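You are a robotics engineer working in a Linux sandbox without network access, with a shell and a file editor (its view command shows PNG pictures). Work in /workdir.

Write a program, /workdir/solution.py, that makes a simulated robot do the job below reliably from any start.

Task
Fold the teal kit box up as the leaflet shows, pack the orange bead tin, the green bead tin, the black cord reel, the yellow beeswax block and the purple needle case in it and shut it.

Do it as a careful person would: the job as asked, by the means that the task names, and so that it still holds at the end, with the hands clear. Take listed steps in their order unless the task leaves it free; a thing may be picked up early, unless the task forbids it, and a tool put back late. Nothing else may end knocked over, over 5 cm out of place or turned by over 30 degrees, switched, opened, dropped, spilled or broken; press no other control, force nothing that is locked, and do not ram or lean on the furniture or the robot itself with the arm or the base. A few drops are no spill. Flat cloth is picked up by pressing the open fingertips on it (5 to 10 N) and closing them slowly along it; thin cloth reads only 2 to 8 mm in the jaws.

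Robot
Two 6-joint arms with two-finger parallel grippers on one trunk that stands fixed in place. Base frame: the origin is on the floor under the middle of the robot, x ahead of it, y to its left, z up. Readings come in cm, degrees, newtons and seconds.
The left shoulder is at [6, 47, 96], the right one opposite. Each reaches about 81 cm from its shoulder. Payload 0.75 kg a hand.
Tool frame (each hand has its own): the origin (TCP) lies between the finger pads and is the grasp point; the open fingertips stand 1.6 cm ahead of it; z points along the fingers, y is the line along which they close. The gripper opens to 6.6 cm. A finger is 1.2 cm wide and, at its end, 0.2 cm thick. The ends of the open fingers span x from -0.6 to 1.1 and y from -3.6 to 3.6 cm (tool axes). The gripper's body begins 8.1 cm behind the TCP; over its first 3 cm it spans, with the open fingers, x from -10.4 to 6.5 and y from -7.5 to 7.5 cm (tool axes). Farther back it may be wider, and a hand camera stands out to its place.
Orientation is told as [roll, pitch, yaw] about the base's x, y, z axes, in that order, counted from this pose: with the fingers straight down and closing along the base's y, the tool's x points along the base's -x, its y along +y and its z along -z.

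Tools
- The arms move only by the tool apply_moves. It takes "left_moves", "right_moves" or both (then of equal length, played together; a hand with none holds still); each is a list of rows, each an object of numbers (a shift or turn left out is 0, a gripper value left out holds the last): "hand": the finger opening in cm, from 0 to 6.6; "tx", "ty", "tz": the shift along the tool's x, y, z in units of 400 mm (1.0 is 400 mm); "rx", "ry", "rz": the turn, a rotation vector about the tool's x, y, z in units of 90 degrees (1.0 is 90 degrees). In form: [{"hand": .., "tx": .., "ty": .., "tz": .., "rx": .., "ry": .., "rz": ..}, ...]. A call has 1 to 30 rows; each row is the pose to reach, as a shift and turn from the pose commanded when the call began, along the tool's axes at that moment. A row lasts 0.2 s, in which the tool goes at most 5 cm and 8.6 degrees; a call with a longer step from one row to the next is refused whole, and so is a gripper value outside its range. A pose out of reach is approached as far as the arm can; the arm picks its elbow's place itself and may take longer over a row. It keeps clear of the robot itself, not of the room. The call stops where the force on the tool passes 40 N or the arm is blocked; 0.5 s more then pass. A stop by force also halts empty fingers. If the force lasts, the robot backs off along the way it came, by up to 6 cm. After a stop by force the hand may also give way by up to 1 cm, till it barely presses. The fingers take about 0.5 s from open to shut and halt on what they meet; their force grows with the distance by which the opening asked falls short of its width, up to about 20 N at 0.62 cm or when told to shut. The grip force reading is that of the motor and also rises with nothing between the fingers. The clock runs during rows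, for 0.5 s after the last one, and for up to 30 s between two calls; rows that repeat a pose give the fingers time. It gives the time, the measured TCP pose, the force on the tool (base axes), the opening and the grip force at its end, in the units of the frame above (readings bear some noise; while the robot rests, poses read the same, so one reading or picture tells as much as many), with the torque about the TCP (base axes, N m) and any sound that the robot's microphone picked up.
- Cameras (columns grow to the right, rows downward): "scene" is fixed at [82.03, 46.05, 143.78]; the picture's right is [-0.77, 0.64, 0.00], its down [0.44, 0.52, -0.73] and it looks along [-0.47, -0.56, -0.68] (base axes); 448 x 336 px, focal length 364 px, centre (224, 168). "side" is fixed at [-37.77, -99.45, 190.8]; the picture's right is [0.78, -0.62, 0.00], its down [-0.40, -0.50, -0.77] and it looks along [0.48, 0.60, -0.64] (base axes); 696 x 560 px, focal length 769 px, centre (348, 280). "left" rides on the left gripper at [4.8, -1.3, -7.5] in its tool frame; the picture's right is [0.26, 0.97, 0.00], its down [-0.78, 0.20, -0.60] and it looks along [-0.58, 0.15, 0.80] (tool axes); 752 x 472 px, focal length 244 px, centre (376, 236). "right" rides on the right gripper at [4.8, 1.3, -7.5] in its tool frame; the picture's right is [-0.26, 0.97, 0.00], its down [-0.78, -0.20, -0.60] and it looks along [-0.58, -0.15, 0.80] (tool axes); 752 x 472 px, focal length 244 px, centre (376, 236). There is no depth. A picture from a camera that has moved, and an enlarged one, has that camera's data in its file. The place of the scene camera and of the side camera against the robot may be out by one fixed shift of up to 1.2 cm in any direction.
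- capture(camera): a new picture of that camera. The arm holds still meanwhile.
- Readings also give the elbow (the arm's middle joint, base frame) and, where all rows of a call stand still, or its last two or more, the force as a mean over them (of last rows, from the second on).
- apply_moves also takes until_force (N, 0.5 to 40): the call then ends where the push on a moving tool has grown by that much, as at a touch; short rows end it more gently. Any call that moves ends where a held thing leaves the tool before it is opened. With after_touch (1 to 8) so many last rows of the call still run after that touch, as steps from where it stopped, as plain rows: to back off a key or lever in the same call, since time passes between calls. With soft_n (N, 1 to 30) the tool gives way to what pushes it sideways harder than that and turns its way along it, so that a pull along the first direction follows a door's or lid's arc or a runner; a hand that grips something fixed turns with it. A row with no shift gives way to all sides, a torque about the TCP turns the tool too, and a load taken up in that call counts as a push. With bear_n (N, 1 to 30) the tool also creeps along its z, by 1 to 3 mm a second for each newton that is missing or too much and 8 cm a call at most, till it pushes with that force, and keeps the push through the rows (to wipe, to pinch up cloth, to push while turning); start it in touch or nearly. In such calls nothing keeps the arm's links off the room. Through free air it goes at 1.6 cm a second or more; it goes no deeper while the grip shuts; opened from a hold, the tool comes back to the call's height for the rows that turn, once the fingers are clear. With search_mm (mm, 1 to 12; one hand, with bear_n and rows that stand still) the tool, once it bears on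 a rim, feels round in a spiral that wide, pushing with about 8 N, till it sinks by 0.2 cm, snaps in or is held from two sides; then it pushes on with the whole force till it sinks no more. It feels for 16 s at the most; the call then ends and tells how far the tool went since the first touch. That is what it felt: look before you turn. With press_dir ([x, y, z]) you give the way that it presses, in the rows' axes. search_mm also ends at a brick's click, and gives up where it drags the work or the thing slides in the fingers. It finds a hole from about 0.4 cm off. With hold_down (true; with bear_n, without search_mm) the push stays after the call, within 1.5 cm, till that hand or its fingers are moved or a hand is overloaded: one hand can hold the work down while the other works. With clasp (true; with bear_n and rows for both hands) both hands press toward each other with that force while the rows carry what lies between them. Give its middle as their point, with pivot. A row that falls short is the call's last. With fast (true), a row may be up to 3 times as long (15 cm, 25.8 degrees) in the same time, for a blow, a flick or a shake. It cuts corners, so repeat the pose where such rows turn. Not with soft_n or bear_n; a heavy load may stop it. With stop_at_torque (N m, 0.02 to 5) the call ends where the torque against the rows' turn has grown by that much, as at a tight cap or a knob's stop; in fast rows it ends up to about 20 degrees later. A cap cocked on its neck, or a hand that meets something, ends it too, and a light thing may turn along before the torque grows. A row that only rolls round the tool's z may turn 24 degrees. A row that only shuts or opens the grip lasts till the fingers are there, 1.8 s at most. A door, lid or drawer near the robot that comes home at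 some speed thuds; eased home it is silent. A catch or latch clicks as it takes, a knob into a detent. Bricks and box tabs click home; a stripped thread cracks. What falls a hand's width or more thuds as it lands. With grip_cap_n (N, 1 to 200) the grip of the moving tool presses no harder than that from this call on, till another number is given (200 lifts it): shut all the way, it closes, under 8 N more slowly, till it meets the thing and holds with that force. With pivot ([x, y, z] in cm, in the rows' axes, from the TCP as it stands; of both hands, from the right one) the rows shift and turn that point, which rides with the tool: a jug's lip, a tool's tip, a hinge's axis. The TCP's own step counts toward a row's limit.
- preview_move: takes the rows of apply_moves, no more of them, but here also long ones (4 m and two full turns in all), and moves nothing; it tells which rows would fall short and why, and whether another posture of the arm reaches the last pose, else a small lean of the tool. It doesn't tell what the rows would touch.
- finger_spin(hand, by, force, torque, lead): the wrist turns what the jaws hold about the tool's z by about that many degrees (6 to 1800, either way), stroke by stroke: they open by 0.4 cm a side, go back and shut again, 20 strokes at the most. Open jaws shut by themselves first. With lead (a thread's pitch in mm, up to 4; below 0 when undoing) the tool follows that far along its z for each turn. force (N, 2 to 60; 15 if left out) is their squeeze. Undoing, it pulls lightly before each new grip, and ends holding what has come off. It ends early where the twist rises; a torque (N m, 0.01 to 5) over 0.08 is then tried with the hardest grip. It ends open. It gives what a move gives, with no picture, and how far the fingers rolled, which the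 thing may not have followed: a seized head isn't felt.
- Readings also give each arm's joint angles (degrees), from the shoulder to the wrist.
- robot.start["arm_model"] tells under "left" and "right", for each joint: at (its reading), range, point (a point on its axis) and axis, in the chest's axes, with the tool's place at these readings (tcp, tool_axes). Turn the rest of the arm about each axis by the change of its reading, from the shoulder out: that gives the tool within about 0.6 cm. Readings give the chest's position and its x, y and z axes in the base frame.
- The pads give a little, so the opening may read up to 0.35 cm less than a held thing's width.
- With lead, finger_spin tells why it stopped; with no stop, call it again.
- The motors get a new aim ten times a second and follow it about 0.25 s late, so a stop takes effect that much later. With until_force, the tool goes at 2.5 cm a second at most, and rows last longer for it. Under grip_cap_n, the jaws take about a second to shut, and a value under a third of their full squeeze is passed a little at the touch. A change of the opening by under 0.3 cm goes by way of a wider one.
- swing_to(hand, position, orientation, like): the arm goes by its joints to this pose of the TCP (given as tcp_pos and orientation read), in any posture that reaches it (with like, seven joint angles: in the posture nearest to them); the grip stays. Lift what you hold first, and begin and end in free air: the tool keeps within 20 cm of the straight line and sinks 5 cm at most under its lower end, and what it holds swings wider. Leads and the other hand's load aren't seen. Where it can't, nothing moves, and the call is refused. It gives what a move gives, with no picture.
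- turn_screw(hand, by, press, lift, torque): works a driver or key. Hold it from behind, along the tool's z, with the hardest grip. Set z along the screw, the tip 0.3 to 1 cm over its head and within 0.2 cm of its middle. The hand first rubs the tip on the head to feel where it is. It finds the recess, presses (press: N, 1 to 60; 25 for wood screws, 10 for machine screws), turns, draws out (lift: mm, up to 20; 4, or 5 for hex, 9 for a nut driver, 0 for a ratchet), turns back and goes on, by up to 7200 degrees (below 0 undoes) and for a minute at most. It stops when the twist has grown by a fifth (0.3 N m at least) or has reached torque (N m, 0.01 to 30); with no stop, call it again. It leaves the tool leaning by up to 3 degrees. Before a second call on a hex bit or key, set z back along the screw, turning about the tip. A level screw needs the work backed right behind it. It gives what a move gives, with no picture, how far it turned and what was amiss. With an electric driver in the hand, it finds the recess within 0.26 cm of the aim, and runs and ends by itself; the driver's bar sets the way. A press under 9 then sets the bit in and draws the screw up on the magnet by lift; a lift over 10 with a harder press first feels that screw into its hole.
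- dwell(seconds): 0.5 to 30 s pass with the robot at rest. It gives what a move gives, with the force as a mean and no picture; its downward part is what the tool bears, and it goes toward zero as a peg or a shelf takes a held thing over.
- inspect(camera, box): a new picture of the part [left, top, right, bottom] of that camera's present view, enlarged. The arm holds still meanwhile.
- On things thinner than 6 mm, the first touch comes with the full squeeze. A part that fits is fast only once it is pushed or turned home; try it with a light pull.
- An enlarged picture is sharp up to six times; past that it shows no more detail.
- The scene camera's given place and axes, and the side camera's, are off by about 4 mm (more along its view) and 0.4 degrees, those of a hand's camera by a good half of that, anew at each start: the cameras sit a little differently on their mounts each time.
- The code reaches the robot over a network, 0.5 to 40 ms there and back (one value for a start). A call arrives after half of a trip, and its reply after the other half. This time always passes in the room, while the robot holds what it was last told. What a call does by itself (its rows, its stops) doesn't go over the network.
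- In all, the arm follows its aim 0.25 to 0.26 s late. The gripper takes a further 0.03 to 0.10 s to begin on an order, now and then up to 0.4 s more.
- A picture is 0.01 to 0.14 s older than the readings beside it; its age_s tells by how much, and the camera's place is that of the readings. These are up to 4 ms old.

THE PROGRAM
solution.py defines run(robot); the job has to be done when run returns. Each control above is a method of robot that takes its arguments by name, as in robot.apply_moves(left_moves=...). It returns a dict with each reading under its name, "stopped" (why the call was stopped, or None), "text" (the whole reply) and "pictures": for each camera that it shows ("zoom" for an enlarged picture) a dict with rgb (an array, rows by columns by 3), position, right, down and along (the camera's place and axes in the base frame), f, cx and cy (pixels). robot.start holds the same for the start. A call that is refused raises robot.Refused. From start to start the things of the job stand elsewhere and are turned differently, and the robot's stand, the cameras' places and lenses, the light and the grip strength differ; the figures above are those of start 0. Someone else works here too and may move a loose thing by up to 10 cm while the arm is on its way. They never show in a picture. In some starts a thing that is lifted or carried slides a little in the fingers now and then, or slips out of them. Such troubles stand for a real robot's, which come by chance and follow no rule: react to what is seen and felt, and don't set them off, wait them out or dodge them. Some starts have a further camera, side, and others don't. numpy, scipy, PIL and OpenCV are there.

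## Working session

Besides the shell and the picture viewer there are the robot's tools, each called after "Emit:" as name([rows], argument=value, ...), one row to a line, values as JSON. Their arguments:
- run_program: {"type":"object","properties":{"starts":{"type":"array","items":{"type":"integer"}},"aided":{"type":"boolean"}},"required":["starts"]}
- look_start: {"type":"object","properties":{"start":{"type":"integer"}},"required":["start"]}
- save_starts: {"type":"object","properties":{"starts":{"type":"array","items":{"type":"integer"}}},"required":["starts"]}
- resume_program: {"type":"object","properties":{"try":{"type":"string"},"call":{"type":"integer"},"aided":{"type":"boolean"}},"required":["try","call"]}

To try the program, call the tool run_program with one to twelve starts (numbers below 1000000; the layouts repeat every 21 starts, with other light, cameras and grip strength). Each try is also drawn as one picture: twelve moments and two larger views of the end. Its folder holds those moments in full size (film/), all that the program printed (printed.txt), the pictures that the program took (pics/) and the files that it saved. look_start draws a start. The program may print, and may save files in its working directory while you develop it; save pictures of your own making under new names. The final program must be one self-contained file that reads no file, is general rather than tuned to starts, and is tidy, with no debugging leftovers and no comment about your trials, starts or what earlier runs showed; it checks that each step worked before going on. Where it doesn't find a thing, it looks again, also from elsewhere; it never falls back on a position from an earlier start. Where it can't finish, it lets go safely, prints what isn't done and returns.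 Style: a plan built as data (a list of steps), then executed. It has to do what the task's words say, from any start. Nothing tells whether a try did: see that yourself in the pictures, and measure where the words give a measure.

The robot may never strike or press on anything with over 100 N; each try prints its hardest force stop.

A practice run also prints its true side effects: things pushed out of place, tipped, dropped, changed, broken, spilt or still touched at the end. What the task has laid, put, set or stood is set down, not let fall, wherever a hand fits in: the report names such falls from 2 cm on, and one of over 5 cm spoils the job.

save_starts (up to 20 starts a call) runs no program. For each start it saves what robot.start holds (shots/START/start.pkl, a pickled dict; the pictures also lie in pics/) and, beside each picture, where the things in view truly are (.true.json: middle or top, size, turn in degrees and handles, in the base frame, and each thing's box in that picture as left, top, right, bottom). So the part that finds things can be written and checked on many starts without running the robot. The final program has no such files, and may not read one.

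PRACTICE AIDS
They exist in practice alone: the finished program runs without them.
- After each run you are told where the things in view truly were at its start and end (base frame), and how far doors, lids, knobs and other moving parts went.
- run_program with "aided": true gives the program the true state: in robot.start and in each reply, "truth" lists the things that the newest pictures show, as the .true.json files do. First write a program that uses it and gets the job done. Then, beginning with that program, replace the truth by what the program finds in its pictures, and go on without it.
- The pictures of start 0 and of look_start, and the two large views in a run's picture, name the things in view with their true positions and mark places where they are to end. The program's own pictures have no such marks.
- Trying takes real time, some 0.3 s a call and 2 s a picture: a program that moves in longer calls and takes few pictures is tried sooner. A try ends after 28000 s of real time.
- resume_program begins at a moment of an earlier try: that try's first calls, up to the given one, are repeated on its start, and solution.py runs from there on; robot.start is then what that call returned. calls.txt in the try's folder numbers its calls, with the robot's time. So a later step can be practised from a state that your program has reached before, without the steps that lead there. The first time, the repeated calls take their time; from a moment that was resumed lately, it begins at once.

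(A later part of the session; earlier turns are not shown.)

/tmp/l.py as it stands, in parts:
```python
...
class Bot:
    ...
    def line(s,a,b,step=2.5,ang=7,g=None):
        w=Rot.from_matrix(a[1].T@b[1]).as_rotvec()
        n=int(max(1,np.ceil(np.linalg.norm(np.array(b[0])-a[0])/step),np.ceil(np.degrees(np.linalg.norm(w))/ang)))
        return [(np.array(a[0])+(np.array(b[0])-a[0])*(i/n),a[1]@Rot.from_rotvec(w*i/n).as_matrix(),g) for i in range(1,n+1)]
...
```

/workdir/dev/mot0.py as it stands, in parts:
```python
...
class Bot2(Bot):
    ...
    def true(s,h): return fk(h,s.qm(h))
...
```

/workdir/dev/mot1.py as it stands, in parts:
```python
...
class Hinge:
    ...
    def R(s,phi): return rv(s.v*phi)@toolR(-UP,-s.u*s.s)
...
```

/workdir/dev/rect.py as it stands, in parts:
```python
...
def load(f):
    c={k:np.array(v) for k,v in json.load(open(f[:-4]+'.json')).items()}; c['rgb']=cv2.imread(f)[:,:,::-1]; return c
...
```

```bash
cd /workdir; cat dev/e16.py; echo ------; cat dev/e13.py; echo -----; cat dev/show.py dev/mont.py
```

```text
def crack(b,h,O,u,L,name,a,N,G,Y,top=24):
    robot=b.r; t0=-3; w=min(6.6,L-a+.4)
    c,B=frame(b); H=Hinge(b,h,c+B@O,B@u)
    goto(b,h,H.A(a,8,t0,w)); b.cap(h)
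    b.drive(h,[H.A(a,1.5,t0,w,g=w),H.A(a,.3,t0,w)],hold=1)
    def bear(rows,n,**k):
        R=b.true(h)[1]
        r=b.note(robot.apply_moves(left_moves=rows,bear_n=n,press_dir=f1(R.T@-UP,3),hold_down=True,**k),'bear')
        if r['stopped']: print(r['stopped'])
    bear([{'tz':0}]*6,10)
    bear([{'hand':w-1.2,'ty':H.s*.3/40}]*4,10); H.st('shut')
    g=b.last[h+'_gripper_force']
    bear([{'ty':H.s*Y/40}]*6,N)
    bear([{'hand':H.w()-G/33,'ty':0}]*3,N); H.st('tight')
    ax=b.true(h)[1].T@H.v; out=[]
    for k in range(top//6):
        bear([dict(zip(('rx','ry','rz'),f1(ax*d/90,5))) for d in (1.5,3,4.5,6)],N,pivot=[0,H.s*H.w()/2,TIP]); out.append('%.0f(w%.2f g%.0f F%s)'%(now(b,name),H.w(),b.last[h+'_gripper_force'],f1([H.u@b.last[h+'_contact_force'],b.last[h+'_contact_force'][2]],0)))
    print(name,*out)
    robot.apply_moves(left_moves=[{'hand':6.6,'tz':-k/40} for k in (1,2,4,6,8)])
    goto(b,h,H.A(a,9,0,w)); H.st('up')
def run(robot):
    b=Bot2(robot,DQ9); h='left'; b.cap(h)
    crack(b,h,[8.65,0,0],[1,0,0],4.35,'right side',-1.6,18,14,.7)
    drag(b,'left',(0,2),(28,22),-90)
    crack(b,h,[-8.15,18,0],[-1,0,0],3.6,'left lid wing',-1.8,18,14,.7)
    crack(b,h,[0,22.55,0],[0,1,0],3.6,'lid flap',-2.2,20,16,.7)
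    b.save()
------
def run(robot):
    b=Bot2(robot,DQ9); h='left'; name='left side'
    b.cap(h); c,B=frame(b); H=Hinge(b,h,c+B@[-8.65,0,0],B@[-1,0,0])
    goto(b,h,held(H,50,8,0)); th0=50
    for th in (70,90,110,130,145):
        c,B=frame(b); H.O=c+B@[-8.65,0,0]; s=2.2
        b.drive(h,[held(H,th0,7,0,4.6),held(H,th0,s,0)],hold=1,grip_cap_n=200)
        b.drive(h,[held(H,th0,s,0,0)],hold=2); H.st('grip')
        b.drive(h,[held(H,th,s,0)],hold=1,ang=5); H.st('over')
        if th==110: b.note(robot.dwell(seconds=10),'d')
        th0=max(50,.55*(th-14)+5)
        b.drive(h,[held(H,th0,s,0),held(H,th0,s,0,4.6),held(H,th0,7,0)],ang=7); H.st('free')
    b.note(robot.dwell(seconds=20),'d'); H.st('later')
    b.cap('scene'); b.save()
-----
import sys,pickle
exec(open('dev/lib0.py').read()); exec(open('dev/kin.py').read()); exec(open('dev/mot0.py').read())
run,lo,hi=sys.argv[1],int(sys.argv[2]),int(sys.argv[3]); h=sys.argv[4] if len(sys.argv)>4 else 'left'; T={}
import glob
for n,tag,r,cmd in pickle.load(open(glob.glob('runs/%s*/log.pkl'%run)[0],'rb')):
    T.update(truth(r))
    if not lo<=n<=hi or h+"_tcp_pos" not in r: continue
    c,B=boxframe(T); q=ik(h,np.array(r[h+'_tcp_pos']),rpy2R(r[h+'_orientation']),qread(h,r))+np.radians(DQ9[h]); p,R=fk(h,q); w=r[h+'_gripper_width']
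    print(n,tag,f1(B.T@(p+R@[0,w/2,1.69]-c)),f1(B.T@(p+R@[0,-w/2,1.69]-c)),'z',f1(B.T@R[:,2]),'F',f1(B.T@r[h+'_contact_force'],0),'w',w,r[h+'_gripper_force'],angs(r))
import sys,glob
from PIL import Image,ImageDraw
def mont(files,out,cols=4,w=448):
    ims=[Image.open(f).convert('RGB') for f in files]
    h=int(w*0.75); W=Image.new('RGB',(w*cols,h*((len(ims)+cols-1)//cols)))
    for i,(im,f) in enumerate(zip(ims,files)):
        s=min(w/im.width,h/im.height); im=im.resize((int(im.width*s),int(im.height*s)),Image.LANCZOS)
        ImageDraw.Draw(im).text((3,3),f.split('/')[-1][:-4],fill=(255,255,0))
        W.paste(im,((i%cols)*w,(i//cols)*h))
    W.save(out)
if __name__=='__main__':
    mont(sys.argv[3:],'/workdir/pics/m.png',int(sys.argv[1]),int(sys.argv[2]))
```

View /workdir/start0/pics/000_side.png

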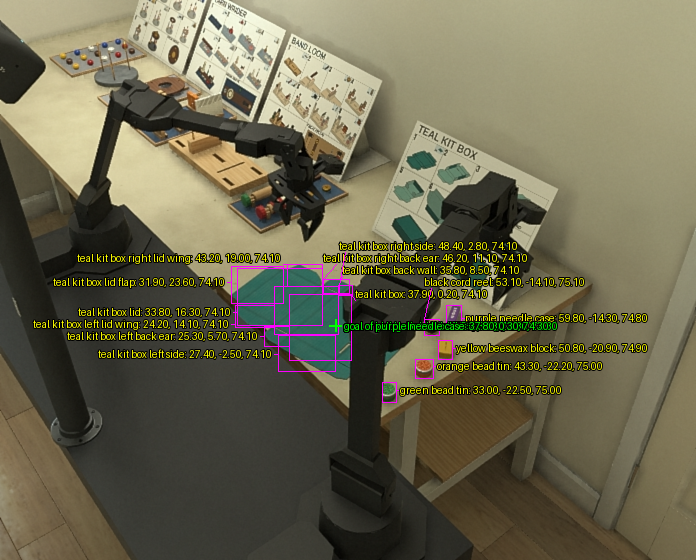

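```bash
cd /workdir; ls pics shots/9 shots/9/pics; cat shots/9/pics/*scene*.true.json | python3 -c "
import json,sys
d=json.load(sys.stdin)
for t in (d if isinstance(d,list) else d.get('things',d)): print(t)"; cat dev/fit2.py dev/fit3.py dev/rect.py
```

```text
pics:
leaf.png
m.png
scenes.png

shots/9:
pics
start.pkl

shots/9/pics:
000_left.json
000_left.png
000_left.true.json
000_right.json
000_right.png
000_right.true.json
000_scene.json
000_scene.png
000_scene.true.json
000_side.json
000_side.png
000_side.true.json
{'name': 'teal kit box', 'centre': [37.9, 7.4, 74.1], 'size': [17.3, 12.8, 0.3], 'yaw': -82.0, 'tilt': 0, 'foot_top_z': [74.0, 74.3], 'box': [134, 167, 228, 233]}
{'name': 'orange bead tin', 'centre': [39.0, -19.6, 75.0], 'size': [3.7, 3.7, 2.0], 'yaw': 92.0, 'tilt': 0, 'foot_top_z': [74.0, 76.0], 'box': [231, 273, 254, 298]}
{'name': 'teal kit box inside', 'top': [38.1, 7.4, 74.3], 'size': [14.6, 9.1], 'yaw': -82.0}
{'name': 'green bead tin', 'centre': [28.4, -14.0, 75.0], 'size': [3.7, 3.7, 2.0], 'yaw': 93.0, 'tilt': 0, 'foot_top_z': [74.0, 76.0], 'box': [159, 270, 181, 295]}
{'name': 'black cord reel', 'centre': [47.0, -20.6, 75.1], 'size': [3.0, 3.0, 2.2], 'yaw': -157.0, 'tilt': 0, 'foot_top_z': [74.0, 76.2], 'box': [278, 262, 297, 285]}
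{'name': 'yellow beeswax block', 'centre': [52.5, -11.2, 74.9], 'size': [4.0, 2.8, 1.8], 'yaw': -32.0, 'tilt': 0, 'foot_top_z': [74.0, 75.8], 'box': [275, 221, 297, 238]}
{'name': 'purple needle case', 'centre': [38.1, -11.8, 74.8], 'size': [5.8, 2.0, 1.7], 'yaw': -72.0, 'tilt': 0, 'foot_top_z': [74.0, 75.7], 'box': [204, 242, 233, 270]}
{'name': 'teal kit box front wall', 'centre': [29.4, 6.2, 74.1], 'moves': 'turns', 'axis': [-0.14, 0.99, 0.0], 'pivot': [31.6, 6.5, 74.1], 'now': -0.0, 'shut_open': [90.0, 0.0], 'box': [114, 185, 171, 243]}
{'name': 'teal kit box wall top', 'centre': [27.0, 5.8, 74.1], 'moves': 'turns', 'axis': [-0.14, 0.99, 0.0], 'pivot': [27.3, 5.9, 74.1], 'now': -0.0, 'shut_open': [90.0, 0.0], 'box': [112, 193, 149, 242]}
{'name': 'teal kit box right side', 'centre': [39.4, -3.4, 74.1], 'moves': 'turns', 'axis': [-0.99, -0.14, 0.0], 'pivot': [39.1, -1.2, 74.1], 'now': 0.0, 'shut_open': [90.0, 0.0], 'box': [172, 209, 239, 247]}
{'name': 'teal kit box inner wall', 'centre': [24.5, 5.5, 74.1], 'handles': [[23.2, 5.3, 74.1]], 'moves': 'turns', 'axis': [-0.14, 0.99, 0.0], 'pivot': [26.6, 5.8, 74.1], 'now': 0.0, 'shut_open': [90.0, 0.0], 'box': [94, 194, 147, 251]}
{'name': 'teal kit box right front ear', 'centre': [30.7, -4.5, 74.1], 'handles': [[28.6, -4.4, 74.1]], 'moves': 'turns', 'axis': [-0.14, 0.99, 0.0], 'pivot': [33.4, -4.2, 74.1], 'now': -0.0, 'shut_open': [90.0, 0.0], 'box': [146, 233, 183, 255]}
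{'name': 'teal kit box back wall', 'centre': [46.4, 8.5, 74.1], 'moves': 'turns', 'axis': [0.14, -0.99, 0.0], 'pivot': [44.3, 8.2, 74.1], 'now': -0.0, 'shut_open': [90.0, 0.0], 'box': [188, 160, 245, 209]}
{'name': 'teal kit box left side', 'centre': [36.4, 18.1, 74.1], 'moves': 'turns', 'axis': [0.99, 0.14, 0.0], 'pivot': [36.7, 15.9, 74.1], 'now': 0.0, 'shut_open': [90.0, 0.0], 'box': [127, 158, 184, 185]}
{'name': 'teal kit box left front ear', 'centre': [27.7, 16.8, 74.1], 'handles': [[25.8, 15.7, 74.1]], 'moves': 'turns', 'axis': [-0.14, 0.99, 0.0], 'pivot': [30.4, 17.3, 74.1], 'now': -0.0, 'shut_open': [90.0, 0.0], 'box': [105, 175, 134, 193]}
{'name': 'teal kit box right back ear', 'centre': [47.8, -2.2, 74.1], 'handles': [[49.6, -1.5, 74.1]], 'moves': 'turns', 'axis': [0.14, -0.99, 0.0], 'pivot': [45.4, -2.6, 74.1], 'now': 0.0, 'shut_open': [90.0, 0.0], 'box': [228, 201, 256, 221]}
import sys,glob,json,cv2; exec(open('/workdir/dev/lib0.py').read()); exec(open('/workdir/dev/kin.py').read())
sys.path.insert(0,'/workdir/dev'); from rect import load
from scipy.ndimage import map_coordinates,gaussian_filter
from scipy.optimize import least_squares
np.set_printoptions(precision=2,suppress=True,linewidth=160)
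half=[(0,-15.5),(3.05,-15.5),(3.25,-15.8),(6.45,-15.8),(6.6,-15.5),(8.15,-15.5),(8.45,-10.8),(8.85,-10.8),(8.95,-11.65),(11.85,-11.65),(12.85,-9.7),(12.85,-6.13),(13.0,-6.13),(13.0,6.2),(12.85,6.2),(12.85,9.25),(11.8,11.2),(8.95,11.2),(8.75,10.85),(8.25,10.85),(8.25,11.45),(9.4,11.9),(10.3,12.95),(11.75,15.35),(11.75,20.65),(8.25,21.95),(8.25,22.7),(7.75,22.7),(6.6,26.15),(0,26.15)]
def samples(step=.4):
    P=[];N=[]
    for s in(1,-1):
        polys=[half,[(3,-5.95),(3,-5.5),(6.65,-5.5),(6.65,-5.95),(3,-5.95)]]
        for poly in polys:
          for a,b in zip(poly[:-1],poly[1:]):
            a=np.array(a);b=np.array(b);L=np.linalg.norm(b-a)
            if L<.9: continue
            d=(b-a)/L
            for t in np.linspace(.3,L-.3,max(1,int(L/step))):
                q=a+d*t;P.append([s*q[0],q[1],.28]);N.append([s*d[1],-d[0],0])
    return np.array(P),np.array(N)
P0,N0=samples()
def fitcam(c,o,B,dbg=None):
    rgb=c['rgb'].astype(np.float32); T=gaussian_filter(np.clip((rgb[...,1]+rgb[...,2])/2-rgb[...,0],0,None),.6); V=gaussian_filter(rgb[...,0],.6)
    Rc=np.column_stack([c['right'],c['down'],c['along']]); Rc=Rot.from_matrix(Rc).as_matrix(); pc=c['position']
    P=o+P0@B.T; N=N0@B.T; piv=pc+Rc[:,2]*9
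    def pose(x): D=Rot.from_rotvec(x[3:]).as_matrix(); return piv+x[:3]+D@(pc-piv),D@Rc
    def pr(x,P):
        p,R=pose(x); d=(P-p)@R; z=np.maximum(d[:,2],1); return np.c_[c['cx']-.5+c['f']*d[:,0]/z,c['cy']-.5+c['f']*d[:,1]/z],d[:,2]
    x=np.zeros(6);H,W=T.shape; lev=np.percentile(T[T>15],50) if (T>15).any() else 1
    for rad in(35,25,16,10,6,4,3):
        uv,z=pr(x,P); n=pr(x,P+N*.05)[0]-uv; t=pr(x,P+np.cross([0,0,1],N)*.05)[0]-uv; t/=np.linalg.norm(t,axis=1)[:,None]+1e-9; n-=t*(n*t).sum(1)[:,None]; n/=np.linalg.norm(n,axis=1)[:,None]+1e-9
        s=np.arange(-rad-1,rad+1.1,.5); Q=uv[:,None]+n[:,None]*s[None,:,None]
        prof=map_coordinates(T,[Q[...,1],Q[...,0]],order=1,mode='nearest'); g=prof[:,:-4]-prof[:,4:]; k=np.clip(g.argmax(1),1,g.shape[1]-2); i=np.arange(len(k))
        a,b_,c_=g[i,k-1],g[i,k],g[i,k+1]; off=s[2:-2][k]+.5*np.clip(.5*(a-c_)/np.minimum(a-2*b_+c_,-1e-6),-1,1)
        E=uv+n*off[:,None]; O=E+n*9; 
        out=map_coordinates(V,[O[:,1],O[:,0]],order=1,mode='nearest')
        ok=(z>2)&(E[:,0]>3)&(E[:,0]<W-4)&(E[:,1]>3)&(E[:,1]<H-4)&(b_>.35*lev)&((out>90)|(rad<5))
        if ok.sum()<20: return None
        f=lambda x:np.r_[((pr(x,P[ok])[0]-E[ok])*n[ok]).sum(1),x[:3]*.5,x[3:]*5]
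        r=least_squares(f,x,loss='cauchy',f_scale=max(.5,rad/6)); x=r.x
    res=f(x)[:-6]; cov=np.linalg.inv(r.jac.T@r.jac)
    if dbg:
        im=np.ascontiguousarray(c['rgb'][:,:,::-1])
        for u in pr(x,P)[0]: cv2.circle(im,tuple(np.round(u).astype(int).tolist()),1,(0,0,255),-1)
        cv2.imwrite(dbg,im)
    return pose(x),(pc,Rc),ok.sum(),np.median(np.abs(res)),np.sqrt(np.diag(cov))
if __name__=='__main__':
  out=[]
  for run in ('006_start9','006_start3'):
    L=pickle.load(open(f'/workdir/runs/{run}/log.pkl','rb')); caps=[l for l in L if l[1]=='cap']
    fs=[f for f in sorted(glob.glob(f'/workdir/runs/{run}/pics/*.png')) if '000_' not in f]
    for k,(f,l) in enumerate(zip(fs,caps)):
        h=f.split('_')[-1][:-4]; T=truth(l[2])
        if 'teal kit box' not in T: continue
        o,B=boxframe(T)
        ax=[t['axis'] for n,t in T.items() if n in('back wall',)]
        c=load(f); r=fitcam(c,o,B,f'/tmp/d_{run}_{k:02d}.png')
        if r is None: print(k,'none'); continue
        (p,R),(pc,Rc),n,med,sd=r; D=R@Rc.T; rd=L[l[0]-2][2]; tcp=np.array(rd[h+'_tcp_pos']); Rt=rpy2R(rd[h+'_orientation']); tip=tcp+Rt[:,2]*1.6
        dt=p+D@(tip-pc)-tip; w=np.degrees(Rot.from_matrix(D).as_rotvec()); q=qread(h,rd)
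        dq=np.linalg.solve(jac(h,q),np.r_[p+D@(tcp-pc)-tcp,np.radians(w)])
        if sd[:3].max()<.08: print(run[-6:],h[0],k,n,round(med,2),'tip',dt,'rot',w,'tool',Rt.T@w,'dq',np.degrees(dq))
        out.append((run,h,q,p,R,pc,Rc,n,med,sd,tcp,Rt))
  pickle.dump(out,open('/tmp/hid.pkl','wb'))
exec(open('/workdir/dev/lib0.py').read()); exec(open('/workdir/dev/kin.py').read())
from scipy.optimize import least_squares
np.set_printoptions(precision=2,suppress=True,linewidth=160)
D=pickle.load(open('/tmp/hid.pkl','rb'))
def grav(h,q):
    p,R,O,Z=chain(h,q); g=np.array([0,0,-1.])
    M=[(.8,(O[1]+O[2])/2,1),(.7,O[2]+(O[3]-O[2])*.55,2),(.75,O[3]+R[:,2]*7-R[:,0]*1,5)]
    return np.array([sum(m*Z[j]@np.cross(P-O[j],g) for m,P,last in M if j<=last) for j in range(6)])*.0981
for run in ('006_start9','006_start3'):
  for h in SIDE:
    d=[x for x in D if x[0]==run and x[1]==h and x[9][:3].max()<.15 and x[8]<.4]
    for mode in (0,1,2):
      def f(x,raw=False):
        out=[]
        for _,_,q,p,R,pc,Rc,n,med,sd,tcp,Rt in d:
            q=ik(h,tcp,Rt,q); cp=Rt.T@(pc-tcp); cR=Rt.T@Rc
            g=grav(h,q)
            qq=q+np.radians(x[:6]+(mode>0)*x[15:21]*g+(mode>1)*x[21:27]*np.tanh(g/.03)); P,RR=fk(h,qq)
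            pm=P+RR@(cp+x[6:9]); Rm=RR@cR@rv(x[9:12])
            Bz=rv([0,0,x[14]]); o=np.array([37,9,74.]); p2=o+Bz@(p-o)+[x[12],x[13],0]; R2=Bz@R
            e=np.r_[(pm+Rm[:,2]*9)-(p2+R2[:,2]*9),np.degrees(Rot.from_matrix(Rm@R2.T).as_rotvec())]
            out.append(e if raw else e/np.r_[sd[:3]+.03,np.degrees(sd[3:])+.08])
        if raw: return np.array(out)
        return np.r_[np.ravel(out),x[:6]/4,x[6:9]/.2,x[9:12]/.3,x[12:14]/.05,x[14]/.4,x[15:21]/1,x[21:27]/.5]
      r=least_squares(f,np.zeros(27),loss='soft_l1'); x=r.x
      print(run,h,len(d),mode,'rms',f(x,True).std(0),'dq',x[:6],'cam',x[6:12],'box',x[12:15],*([x[15:21]] if mode else []),*([x[21:]] if mode>1 else []))
import numpy as np,cv2,json,sys
def load(f):
    c={k:np.array(v) for k,v in json.load(open(f[:-4]+'.json')).items()}; c['rgb']=cv2.imread(f)[:,:,::-1]; return c
def proj(c,P):
    d=P-c['position']; z=d@c['along']
    return np.stack([c['cx']+c['f']*(d@c['right'])/z-.5,c['cy']+c['f']*(d@c['down'])/z-.5],-1)
def rect(c,o,yaw,xs,ys,z):
    a=np.radians(yaw); X,Y=np.meshgrid(xs,ys)
    P=np.stack([o[0]+X*np.cos(a)-Y*np.sin(a),o[1]+X*np.sin(a)+Y*np.cos(a),X*0+z],-1)
    uv=proj(c,P).astype(np.float32)
    return cv2.remap(np.ascontiguousarray(c['rgb']),uv[...,0],uv[...,1],cv2.INTER_CUBIC)
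```

```bash
cd /workdir; cat > dev/maps.py <<'E'
import json,glob,pickle,numpy as np,cv2
half=[(0,-15.5),(8.15,-15.5),(8.45,-10.8),(8.85,-10.8),(8.95,-11.65),(11.85,-11.65),(12.85,-9.7),(12.85,9.25),(11.8,11.2),(8.25,10.85),(8.25,11.45),(9.4,11.9),(11.75,15.35),(11.75,20.65),(8.25,21.95),(7.75,22.7),(6.6,26.15),(0,26.15)]
poly=np.array(half+[(-x,y) for x,y in half[::-1]])
def things(n):
    T={}
    for f in glob.glob(f'shots/{n}/pics/*.true.json'):
        d=json.load(open(f)); 
        for t in (d if isinstance(d,list) else d['things']): T[t['name']]=t
    return T
if __name__=='__main__':
  S=3; W=330;H=240; out=np.full((H*5,W*4,3),255,np.uint8)
  for n in range(20):
    im=np.full((H,W,3),255,np.uint8); T=things(n)
    P=lambda p:(int((75-p[1])*S),int((82-p[0])*S))
    for x in (20,40,60): cv2.line(im,P((x,75)),P((x,-35)),(220,220,220))
    for y in (-20,0,20,40,60): cv2.line(im,P((2,y)),P((82,y)),(220,220,220))
    for k,t in T.items():
        if k=='teal kit box':
            a=np.radians(t['yaw']);R=np.array([[np.cos(a),-np.sin(a)],[np.sin(a),np.cos(a)]])
            cv2.polylines(im,[np.array([P(R@p+t['centre'][:2]) for p in poly])],True,(128,128,0),1)
            cv2.polylines(im,[np.array([P(R@p+t['centre'][:2]) for p in np.array([(-8.65,-6.4),(8.65,-6.4),(8.65,6.4),(-8.65,6.4)])])],True,(128,128,0),1)
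        elif not k.startswith('teal') and 'size' in t and 'centre' in t:
            a=np.radians(t.get('yaw',0));R=np.array([[np.cos(a),-np.sin(a)],[np.sin(a),np.cos(a)]]); s=np.array(t['size'][:2])/2
            col=(0,0,255) if any(w in k for w in('tin','reel','beeswax','needle case')) else (200,0,0)
            cv2.polylines(im,[np.array([P(R@(s*p)+t['centre'][:2]) for p in [(-1,-1),(1,-1),(1,1),(-1,1)]])],True,col,1)
    cv2.circle(im,P((6,47)),4,(0,0,0),-1); cv2.putText(im,str(n),(5,15),0,.5,(0,0,0)); cv2.rectangle(im,(0,0),(W-1,H-1),(0,0,0))
    out[n//4*H:n//4*H+H,n%4*W:n%4*W+W]=im
    print(n,T['teal kit box']['centre'][:2],T['teal kit box']['yaw'],[k for k in T if not k.startswith('teal') and not any(w in k for w in('bead tin','cord reel','beeswax','needle case'))])
  cv2.imwrite('pics/maps.png',out)
E
python3 dev/maps.py
```

```text
0 [37.9, 0.2] 14.0 []
1 [31.9, 10.4] -104.0 []
2 [54.6, 20.0] -4.0 []
3 [35.6, 11.0] -89.0 []
4 [38.5, 36.5] -134.0 []
5 [32.5, 8.8] -62.0 []
6 [31.4, 16.9] -77.0 []
7 [50.3, 28.5] 75.0 []
8 [44.7, 16.6] -168.0 []
9 [37.9, 7.4] -82.0 []
10 [42.7, 25.4] -87.0 []
11 [45.6, 22.6] 6.0 []
12 [44.4, 23.1] 78.0 []
13 [29.0, 26.6] -111.0 []
14 [34.4, 11.7] -104.0 []
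15 [40.9, 18.7] -87.0 []
16 [34.0, 27.2] -93.0 []
17 [36.7, 18.8] -72.0 []
18 [44.6, 14.9] -7.0 []
19 [53.3, 17.4] 3.0 []
```

View /workdir/pics/maps.png

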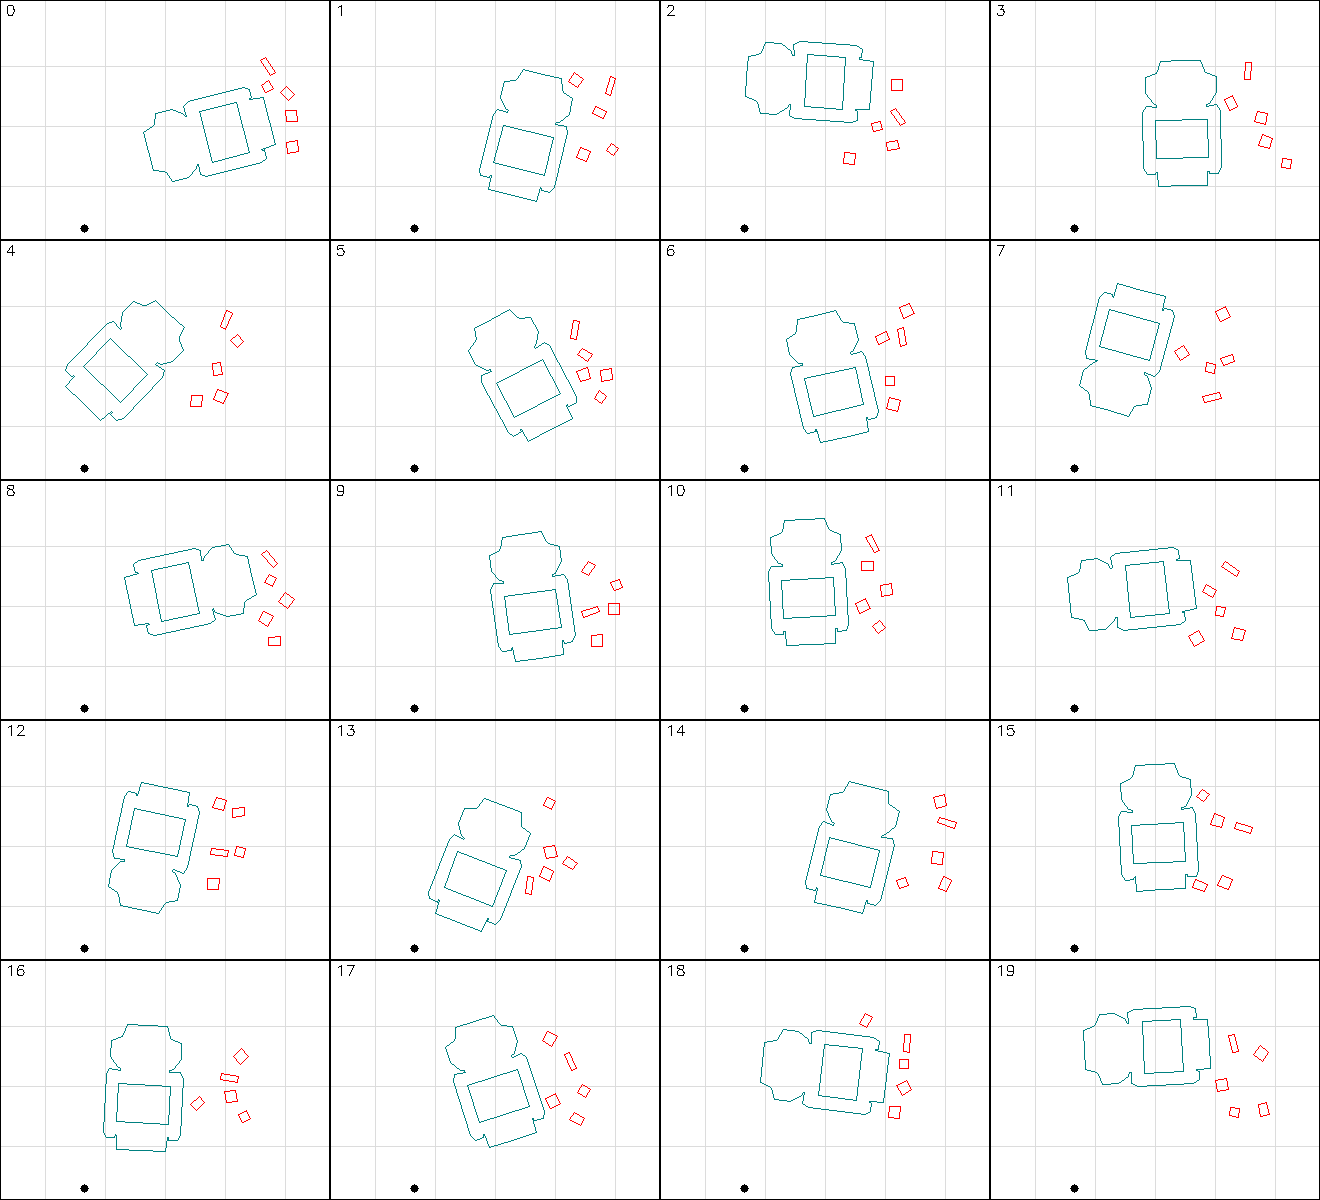

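View /workdir/pics/leaf.png

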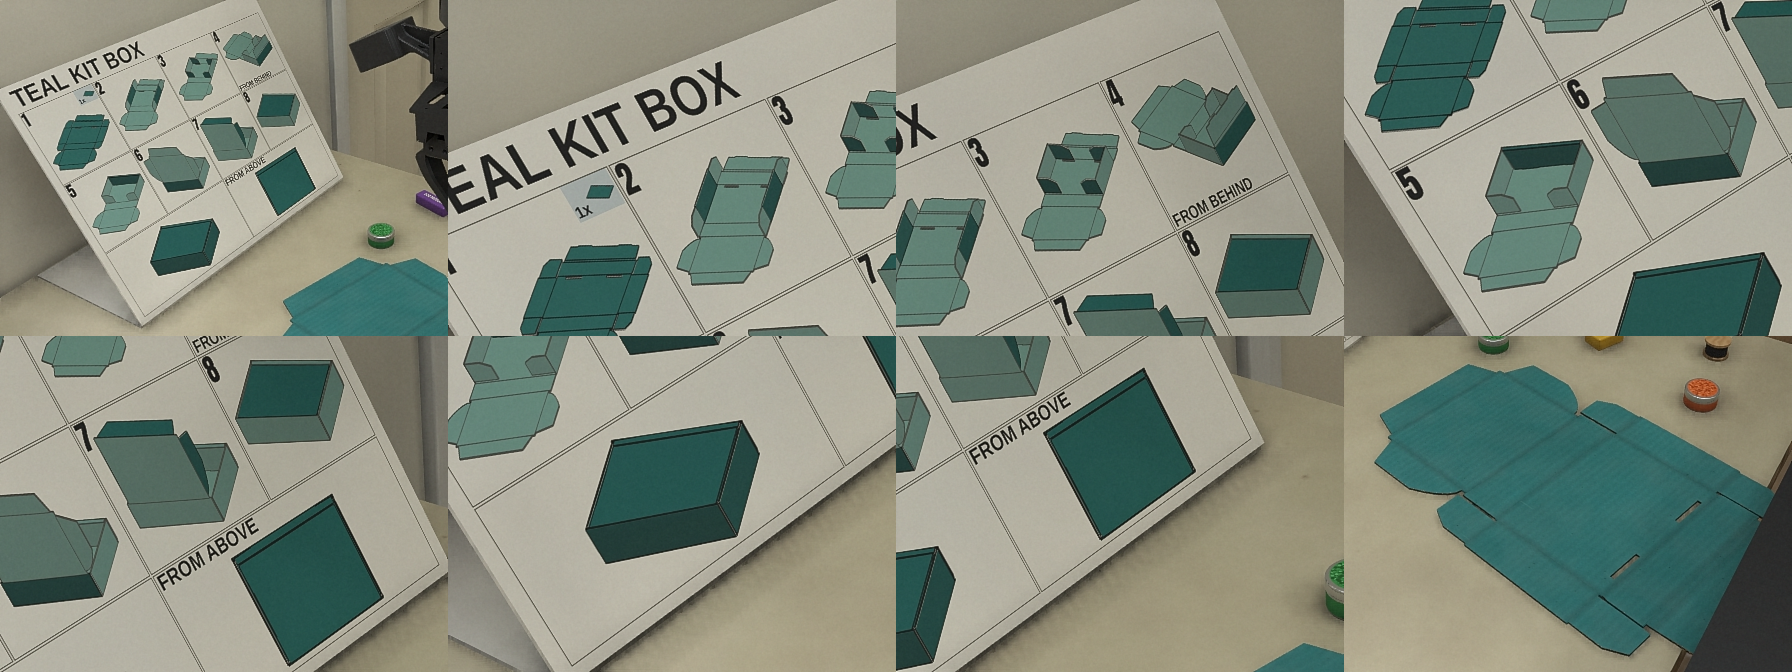

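```bash
cd /workdir; python3 dev/mont.py 2 672 shots/13/pics/000_scene.png shots/9/pics/000_scene.png shots/1/pics/000_scene.png shots/4/pics/000_scene.png; ls runs/021_start9 runs/021_start9/film runs/021_start9/pics
```

```text
runs/021_start9:
calls.txt
film
film.png
log.pkl
pics
printed.txt
solution.py

runs/021_start9/film:
00_0s.png
01_11s.png
02_17s.png
03_29s.png
04_41s.png
05_52s.png
06_57s.png
07_68s.png
08_88s.png
09_101s.png
10_125s.png
11_125s.png

runs/021_start9/pics:
036_left.json
036_left.png
069_scene.json
069_scene.png
```

View /workdir/pics/m.png

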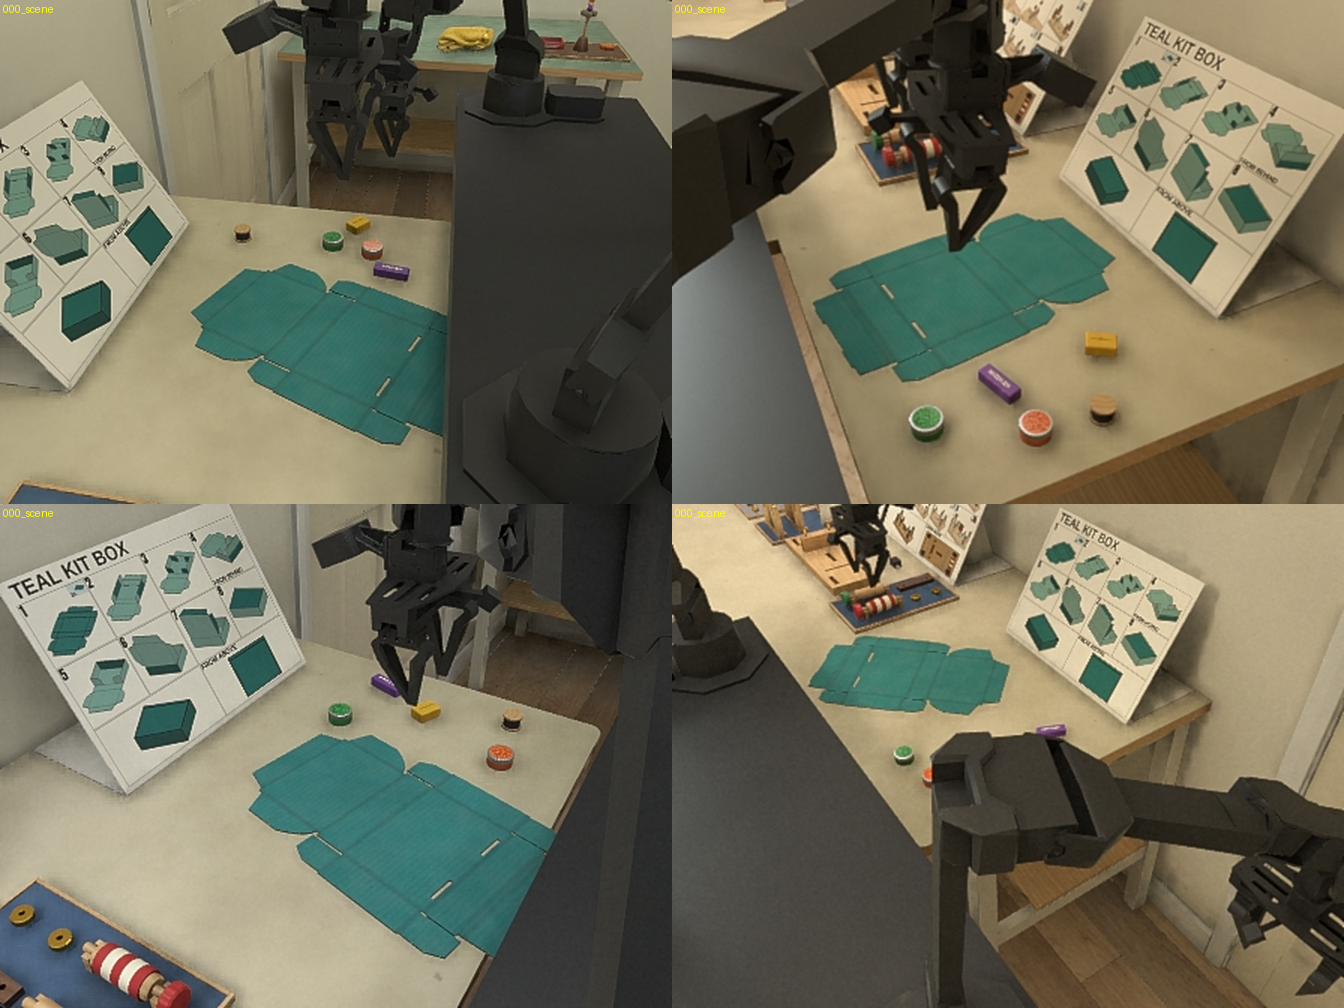

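```bash
cd /workdir; cat runs/021_start9/printed.txt | cut -c1-170; cat runs/024_start9/printed.txt | cut -c1-220; python3 - <<'E'
import pickle
L=pickle.load(open('runs/021_start9/log.pkl','rb'))
for n,tag,r,cmd in L:
    if 'left_wrist_torque' in r and r['left_gripper_width']<1: print(n,r['time'],r['left_wrist_torque'],r['left_contact_force'],r['left_gripper_width'])
E
```

```text
4 grip A [1.04, 1.94] B [1.36, 1.66] F [2.0, 6.0] w 0.42 33.6 LS36 LB1 | [33.5, 18.9, 74.1] y-90.0 t0
5 over A [0.17, 2.79] B [0.37, 2.71] F [0.0, 1.0] w 0.21 33.3 LS66 LB1 | [33.6, 19.1, 74.1] y-90.0 t0
6 free A [2.74, 7.01] B [6.28, 4.05] F [-1.0, -4.0] w 4.62 0.0 LS31 LB1 | [33.7, 19.1, 74.1] y-90.0 t0
8 grip A [1.06, 1.93] B [1.22, 1.79] F [2.0, 11.0] w 0.21 33.8 LS46 LB1 | [33.8, 18.8, 74.1] y-90.0 t0
9 over A [-0.3, 2.47] B [-0.12, 2.47] F [4.0, 8.0] w 0.18 32.4 LS89 LB1 | [34.1, 18.9, 74.1] y-89.0 t0
10 free A [2.73, 7.02] B [6.26, 4.04] F [-2.0, -5.0] w 4.62 0.0 LS43 LB1 | [33.5, 18.9, 74.1] y-92.0 t0
12 grip A [1.12, 1.82] B [1.26, 1.71] F [1.0, 5.0] w 0.18 32.6 LS49 LB1 | [33.6, 18.9, 74.1] y-91.0 t0
13 over A [-0.81, 2.12] B [-0.64, 2.18] F [5.0, 2.0] w 0.18 33.3 LS109 LB1 | [33.9, 18.8, 74.2] y-89.0 t0
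15 free A [1.82, 7.41] B [5.7, 4.95] F [-0.0, -5.0] w 4.59 0.0 LS61 LB1 | [33.3, 19.1, 74.1] y-92.0 t0
17 grip A [1.01, 1.98] B [1.16, 1.88] F [1.0, 5.0] w 0.18 33.0 LS57 LB1 | [33.4, 19.2, 74.1] y-92.0 t0
18 over A [-1.57, 1.76] B [-1.43, 1.87] F [5.0, 3.0] w 0.18 33.2 LS129 RS1 LB1 | [33.8, 18.9, 74.2] y-90.0 t0
19 free A [0.35, 7.64] B [4.6, 5.98] F [-3.0, -4.0] w 4.56 0.0 LS69 LB1 | [33.2, 19.3, 74.2] y-93.0 t0
21 grip A [0.59, 2.09] B [0.76, 2.03] F [2.0, 5.0] w 0.18 32.9 LS69 LB1 | [33.4, 19.3, 74.2] y-91.0 t0
22 over A [-1.75, 1.46] B [-1.62, 1.65] F [7.0, 6.0] w 0.24 32.7 LS140 RS1 LF-5 LB-5 | [33.8, 19.1, 74.1] y-89.0 t0
23 free A [-0.79, 7.62] B [3.71, 6.57] F [-0.0, -6.0] w 4.62 0.1 LS75 LF-1 LB-1 | [33.1, 19.4, 74.2] y-92.0 t0
24 later A [-0.82, 7.95] B [3.68, 6.89] F [-1.0, -2.0] w 4.62 0.1 LS75 LF-1 LB-1 | [33.1, 19.4, 74.2] y-92.0 t0
6 shut A [-1.02, 0.27] B [4.43, 0.02] F [3.0, 13.0] w 5.46 9.4 RS1 | [33.4, 19.7, 74.1] y-90.0 t0
8 tight A [-1.02, 0.29] B [4.41, 0.15] F [4.0, 18.0] w 5.43 12.7 RS2 | [33.4, 19.8, 74.1] y-90.0 t0
right side 10(w5.40 g11 F[3.0, 21.0]) 17(w5.34 g10 F[3.0, 20.0]) 24(w5.28 g8 F[1.0, 19.0]) 8(w4.98 g0 F[-1.0, 19.0])
13 up A [-1.45, 10.15] B [5.12, 10.31] F [-8.0, 0.0] w 6.57 0.1 RS8 | [33.4, 21.2, 74.1] y-91.0 t0
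drag [28. 22. 74.] -90 LS19 RS8 LB1 | [28.6, 21.9, 74.2] y-91.0 t0
22 shut A [-1.19, 0.37] B [3.57, 0.1] F [3.0, 13.0] w 4.77 5.7 LS19 LB1 | [28.6, 21.9, 74.2] y-90.0 t0
24 tight A [-1.34, 0.33] B [3.39, 0.08] F [6.0, 20.0] w 4.74 12.2 LS19 LB1 | [28.8, 21.8, 74.2] y-90.0 t0
left lid wing 8(w4.71 g11 F[6.0, 18.0]) 17(w4.68 g10 F[7.0, 20.0]) 25(w4.62 g8 F[6.0, 21.0]) 33(w4.53 g5 F[5.0, 19.0])
29 up A [-2.08, 9.11] B [4.52, 9.13] F [-3.0, -2.0] w 6.6 0.0 LS19 LB1 BW-1 LW10 FL1 | [28.7, 21.2, 74.2] y-91.0 t0
34 shut A [-1.56, 0.38] B [3.65, 0.16] F [8.0, 10.0] w 5.22 7.3 LB1 LW10 FL2 | [28.8, 21.2, 74.2] y-91.0 t0
36 tight A [-1.53, 0.38] B [3.66, 0.27] F [-1.0, 22.0] w 5.19 15.2 LB1 LW10 FL3 | [28.8, 21.2, 74.2] y-91.0 t0
lid flap 12(w5.16 g14 F[3.0, 23.0]) 21(w5.07 g12 F[1.0, 21.0]) 5(w4.71 g0 F[-1.0, 22.0]) 5(w4.65 g0 F[-1.0, 21.0])
41 up A [-2.37, 8.99] B [4.2, 9.01] F [-10.0, 0.0] w 6.57 0.1 LB1 LW11 FL5 | [27.0, 21.3, 74.2] y-91.0 t0
4 53.4 [-0.53, 0.16, -0.12] [-2.5, 2.3, 6.5] 0.42
5 55.1 [-0.38, 0.34, -0.05] [-3.2, 0.0, 1.1] 0.21
8 60.0 [-0.23, 0.09, 0.08] [-5.3, 2.1, 11.3] 0.21
9 62.3 [-0.2, -0.21, 0.08] [-4.2, 3.6, 7.6] 0.18
12 68.0 [-0.16, 0.01, -0.09] [-0.9, 0.8, 5.0] 0.18
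13 71.3 [-0.2, 0.06, -0.03] [-2.7, 5.1, 2.4] 0.18
14 81.9 [-0.17, 0.02, -0.02] [-2.5, 3.7, 2.0] 0.18
17 87.7 [-0.06, -0.14, 0.05] [-3.4, 0.5, 5.2] 0.18
18 91.5 [-0.21, 0.1, -0.04] [-3.7, 4.8, 2.9] 0.18
21 97.3 [-0.06, -0.2, -0.01] [-3.0, 2.0, 4.9] 0.18
22 101.3 [-0.42, 0.03, 0.01] [-3.3, 6.8, 5.7] 0.24
```

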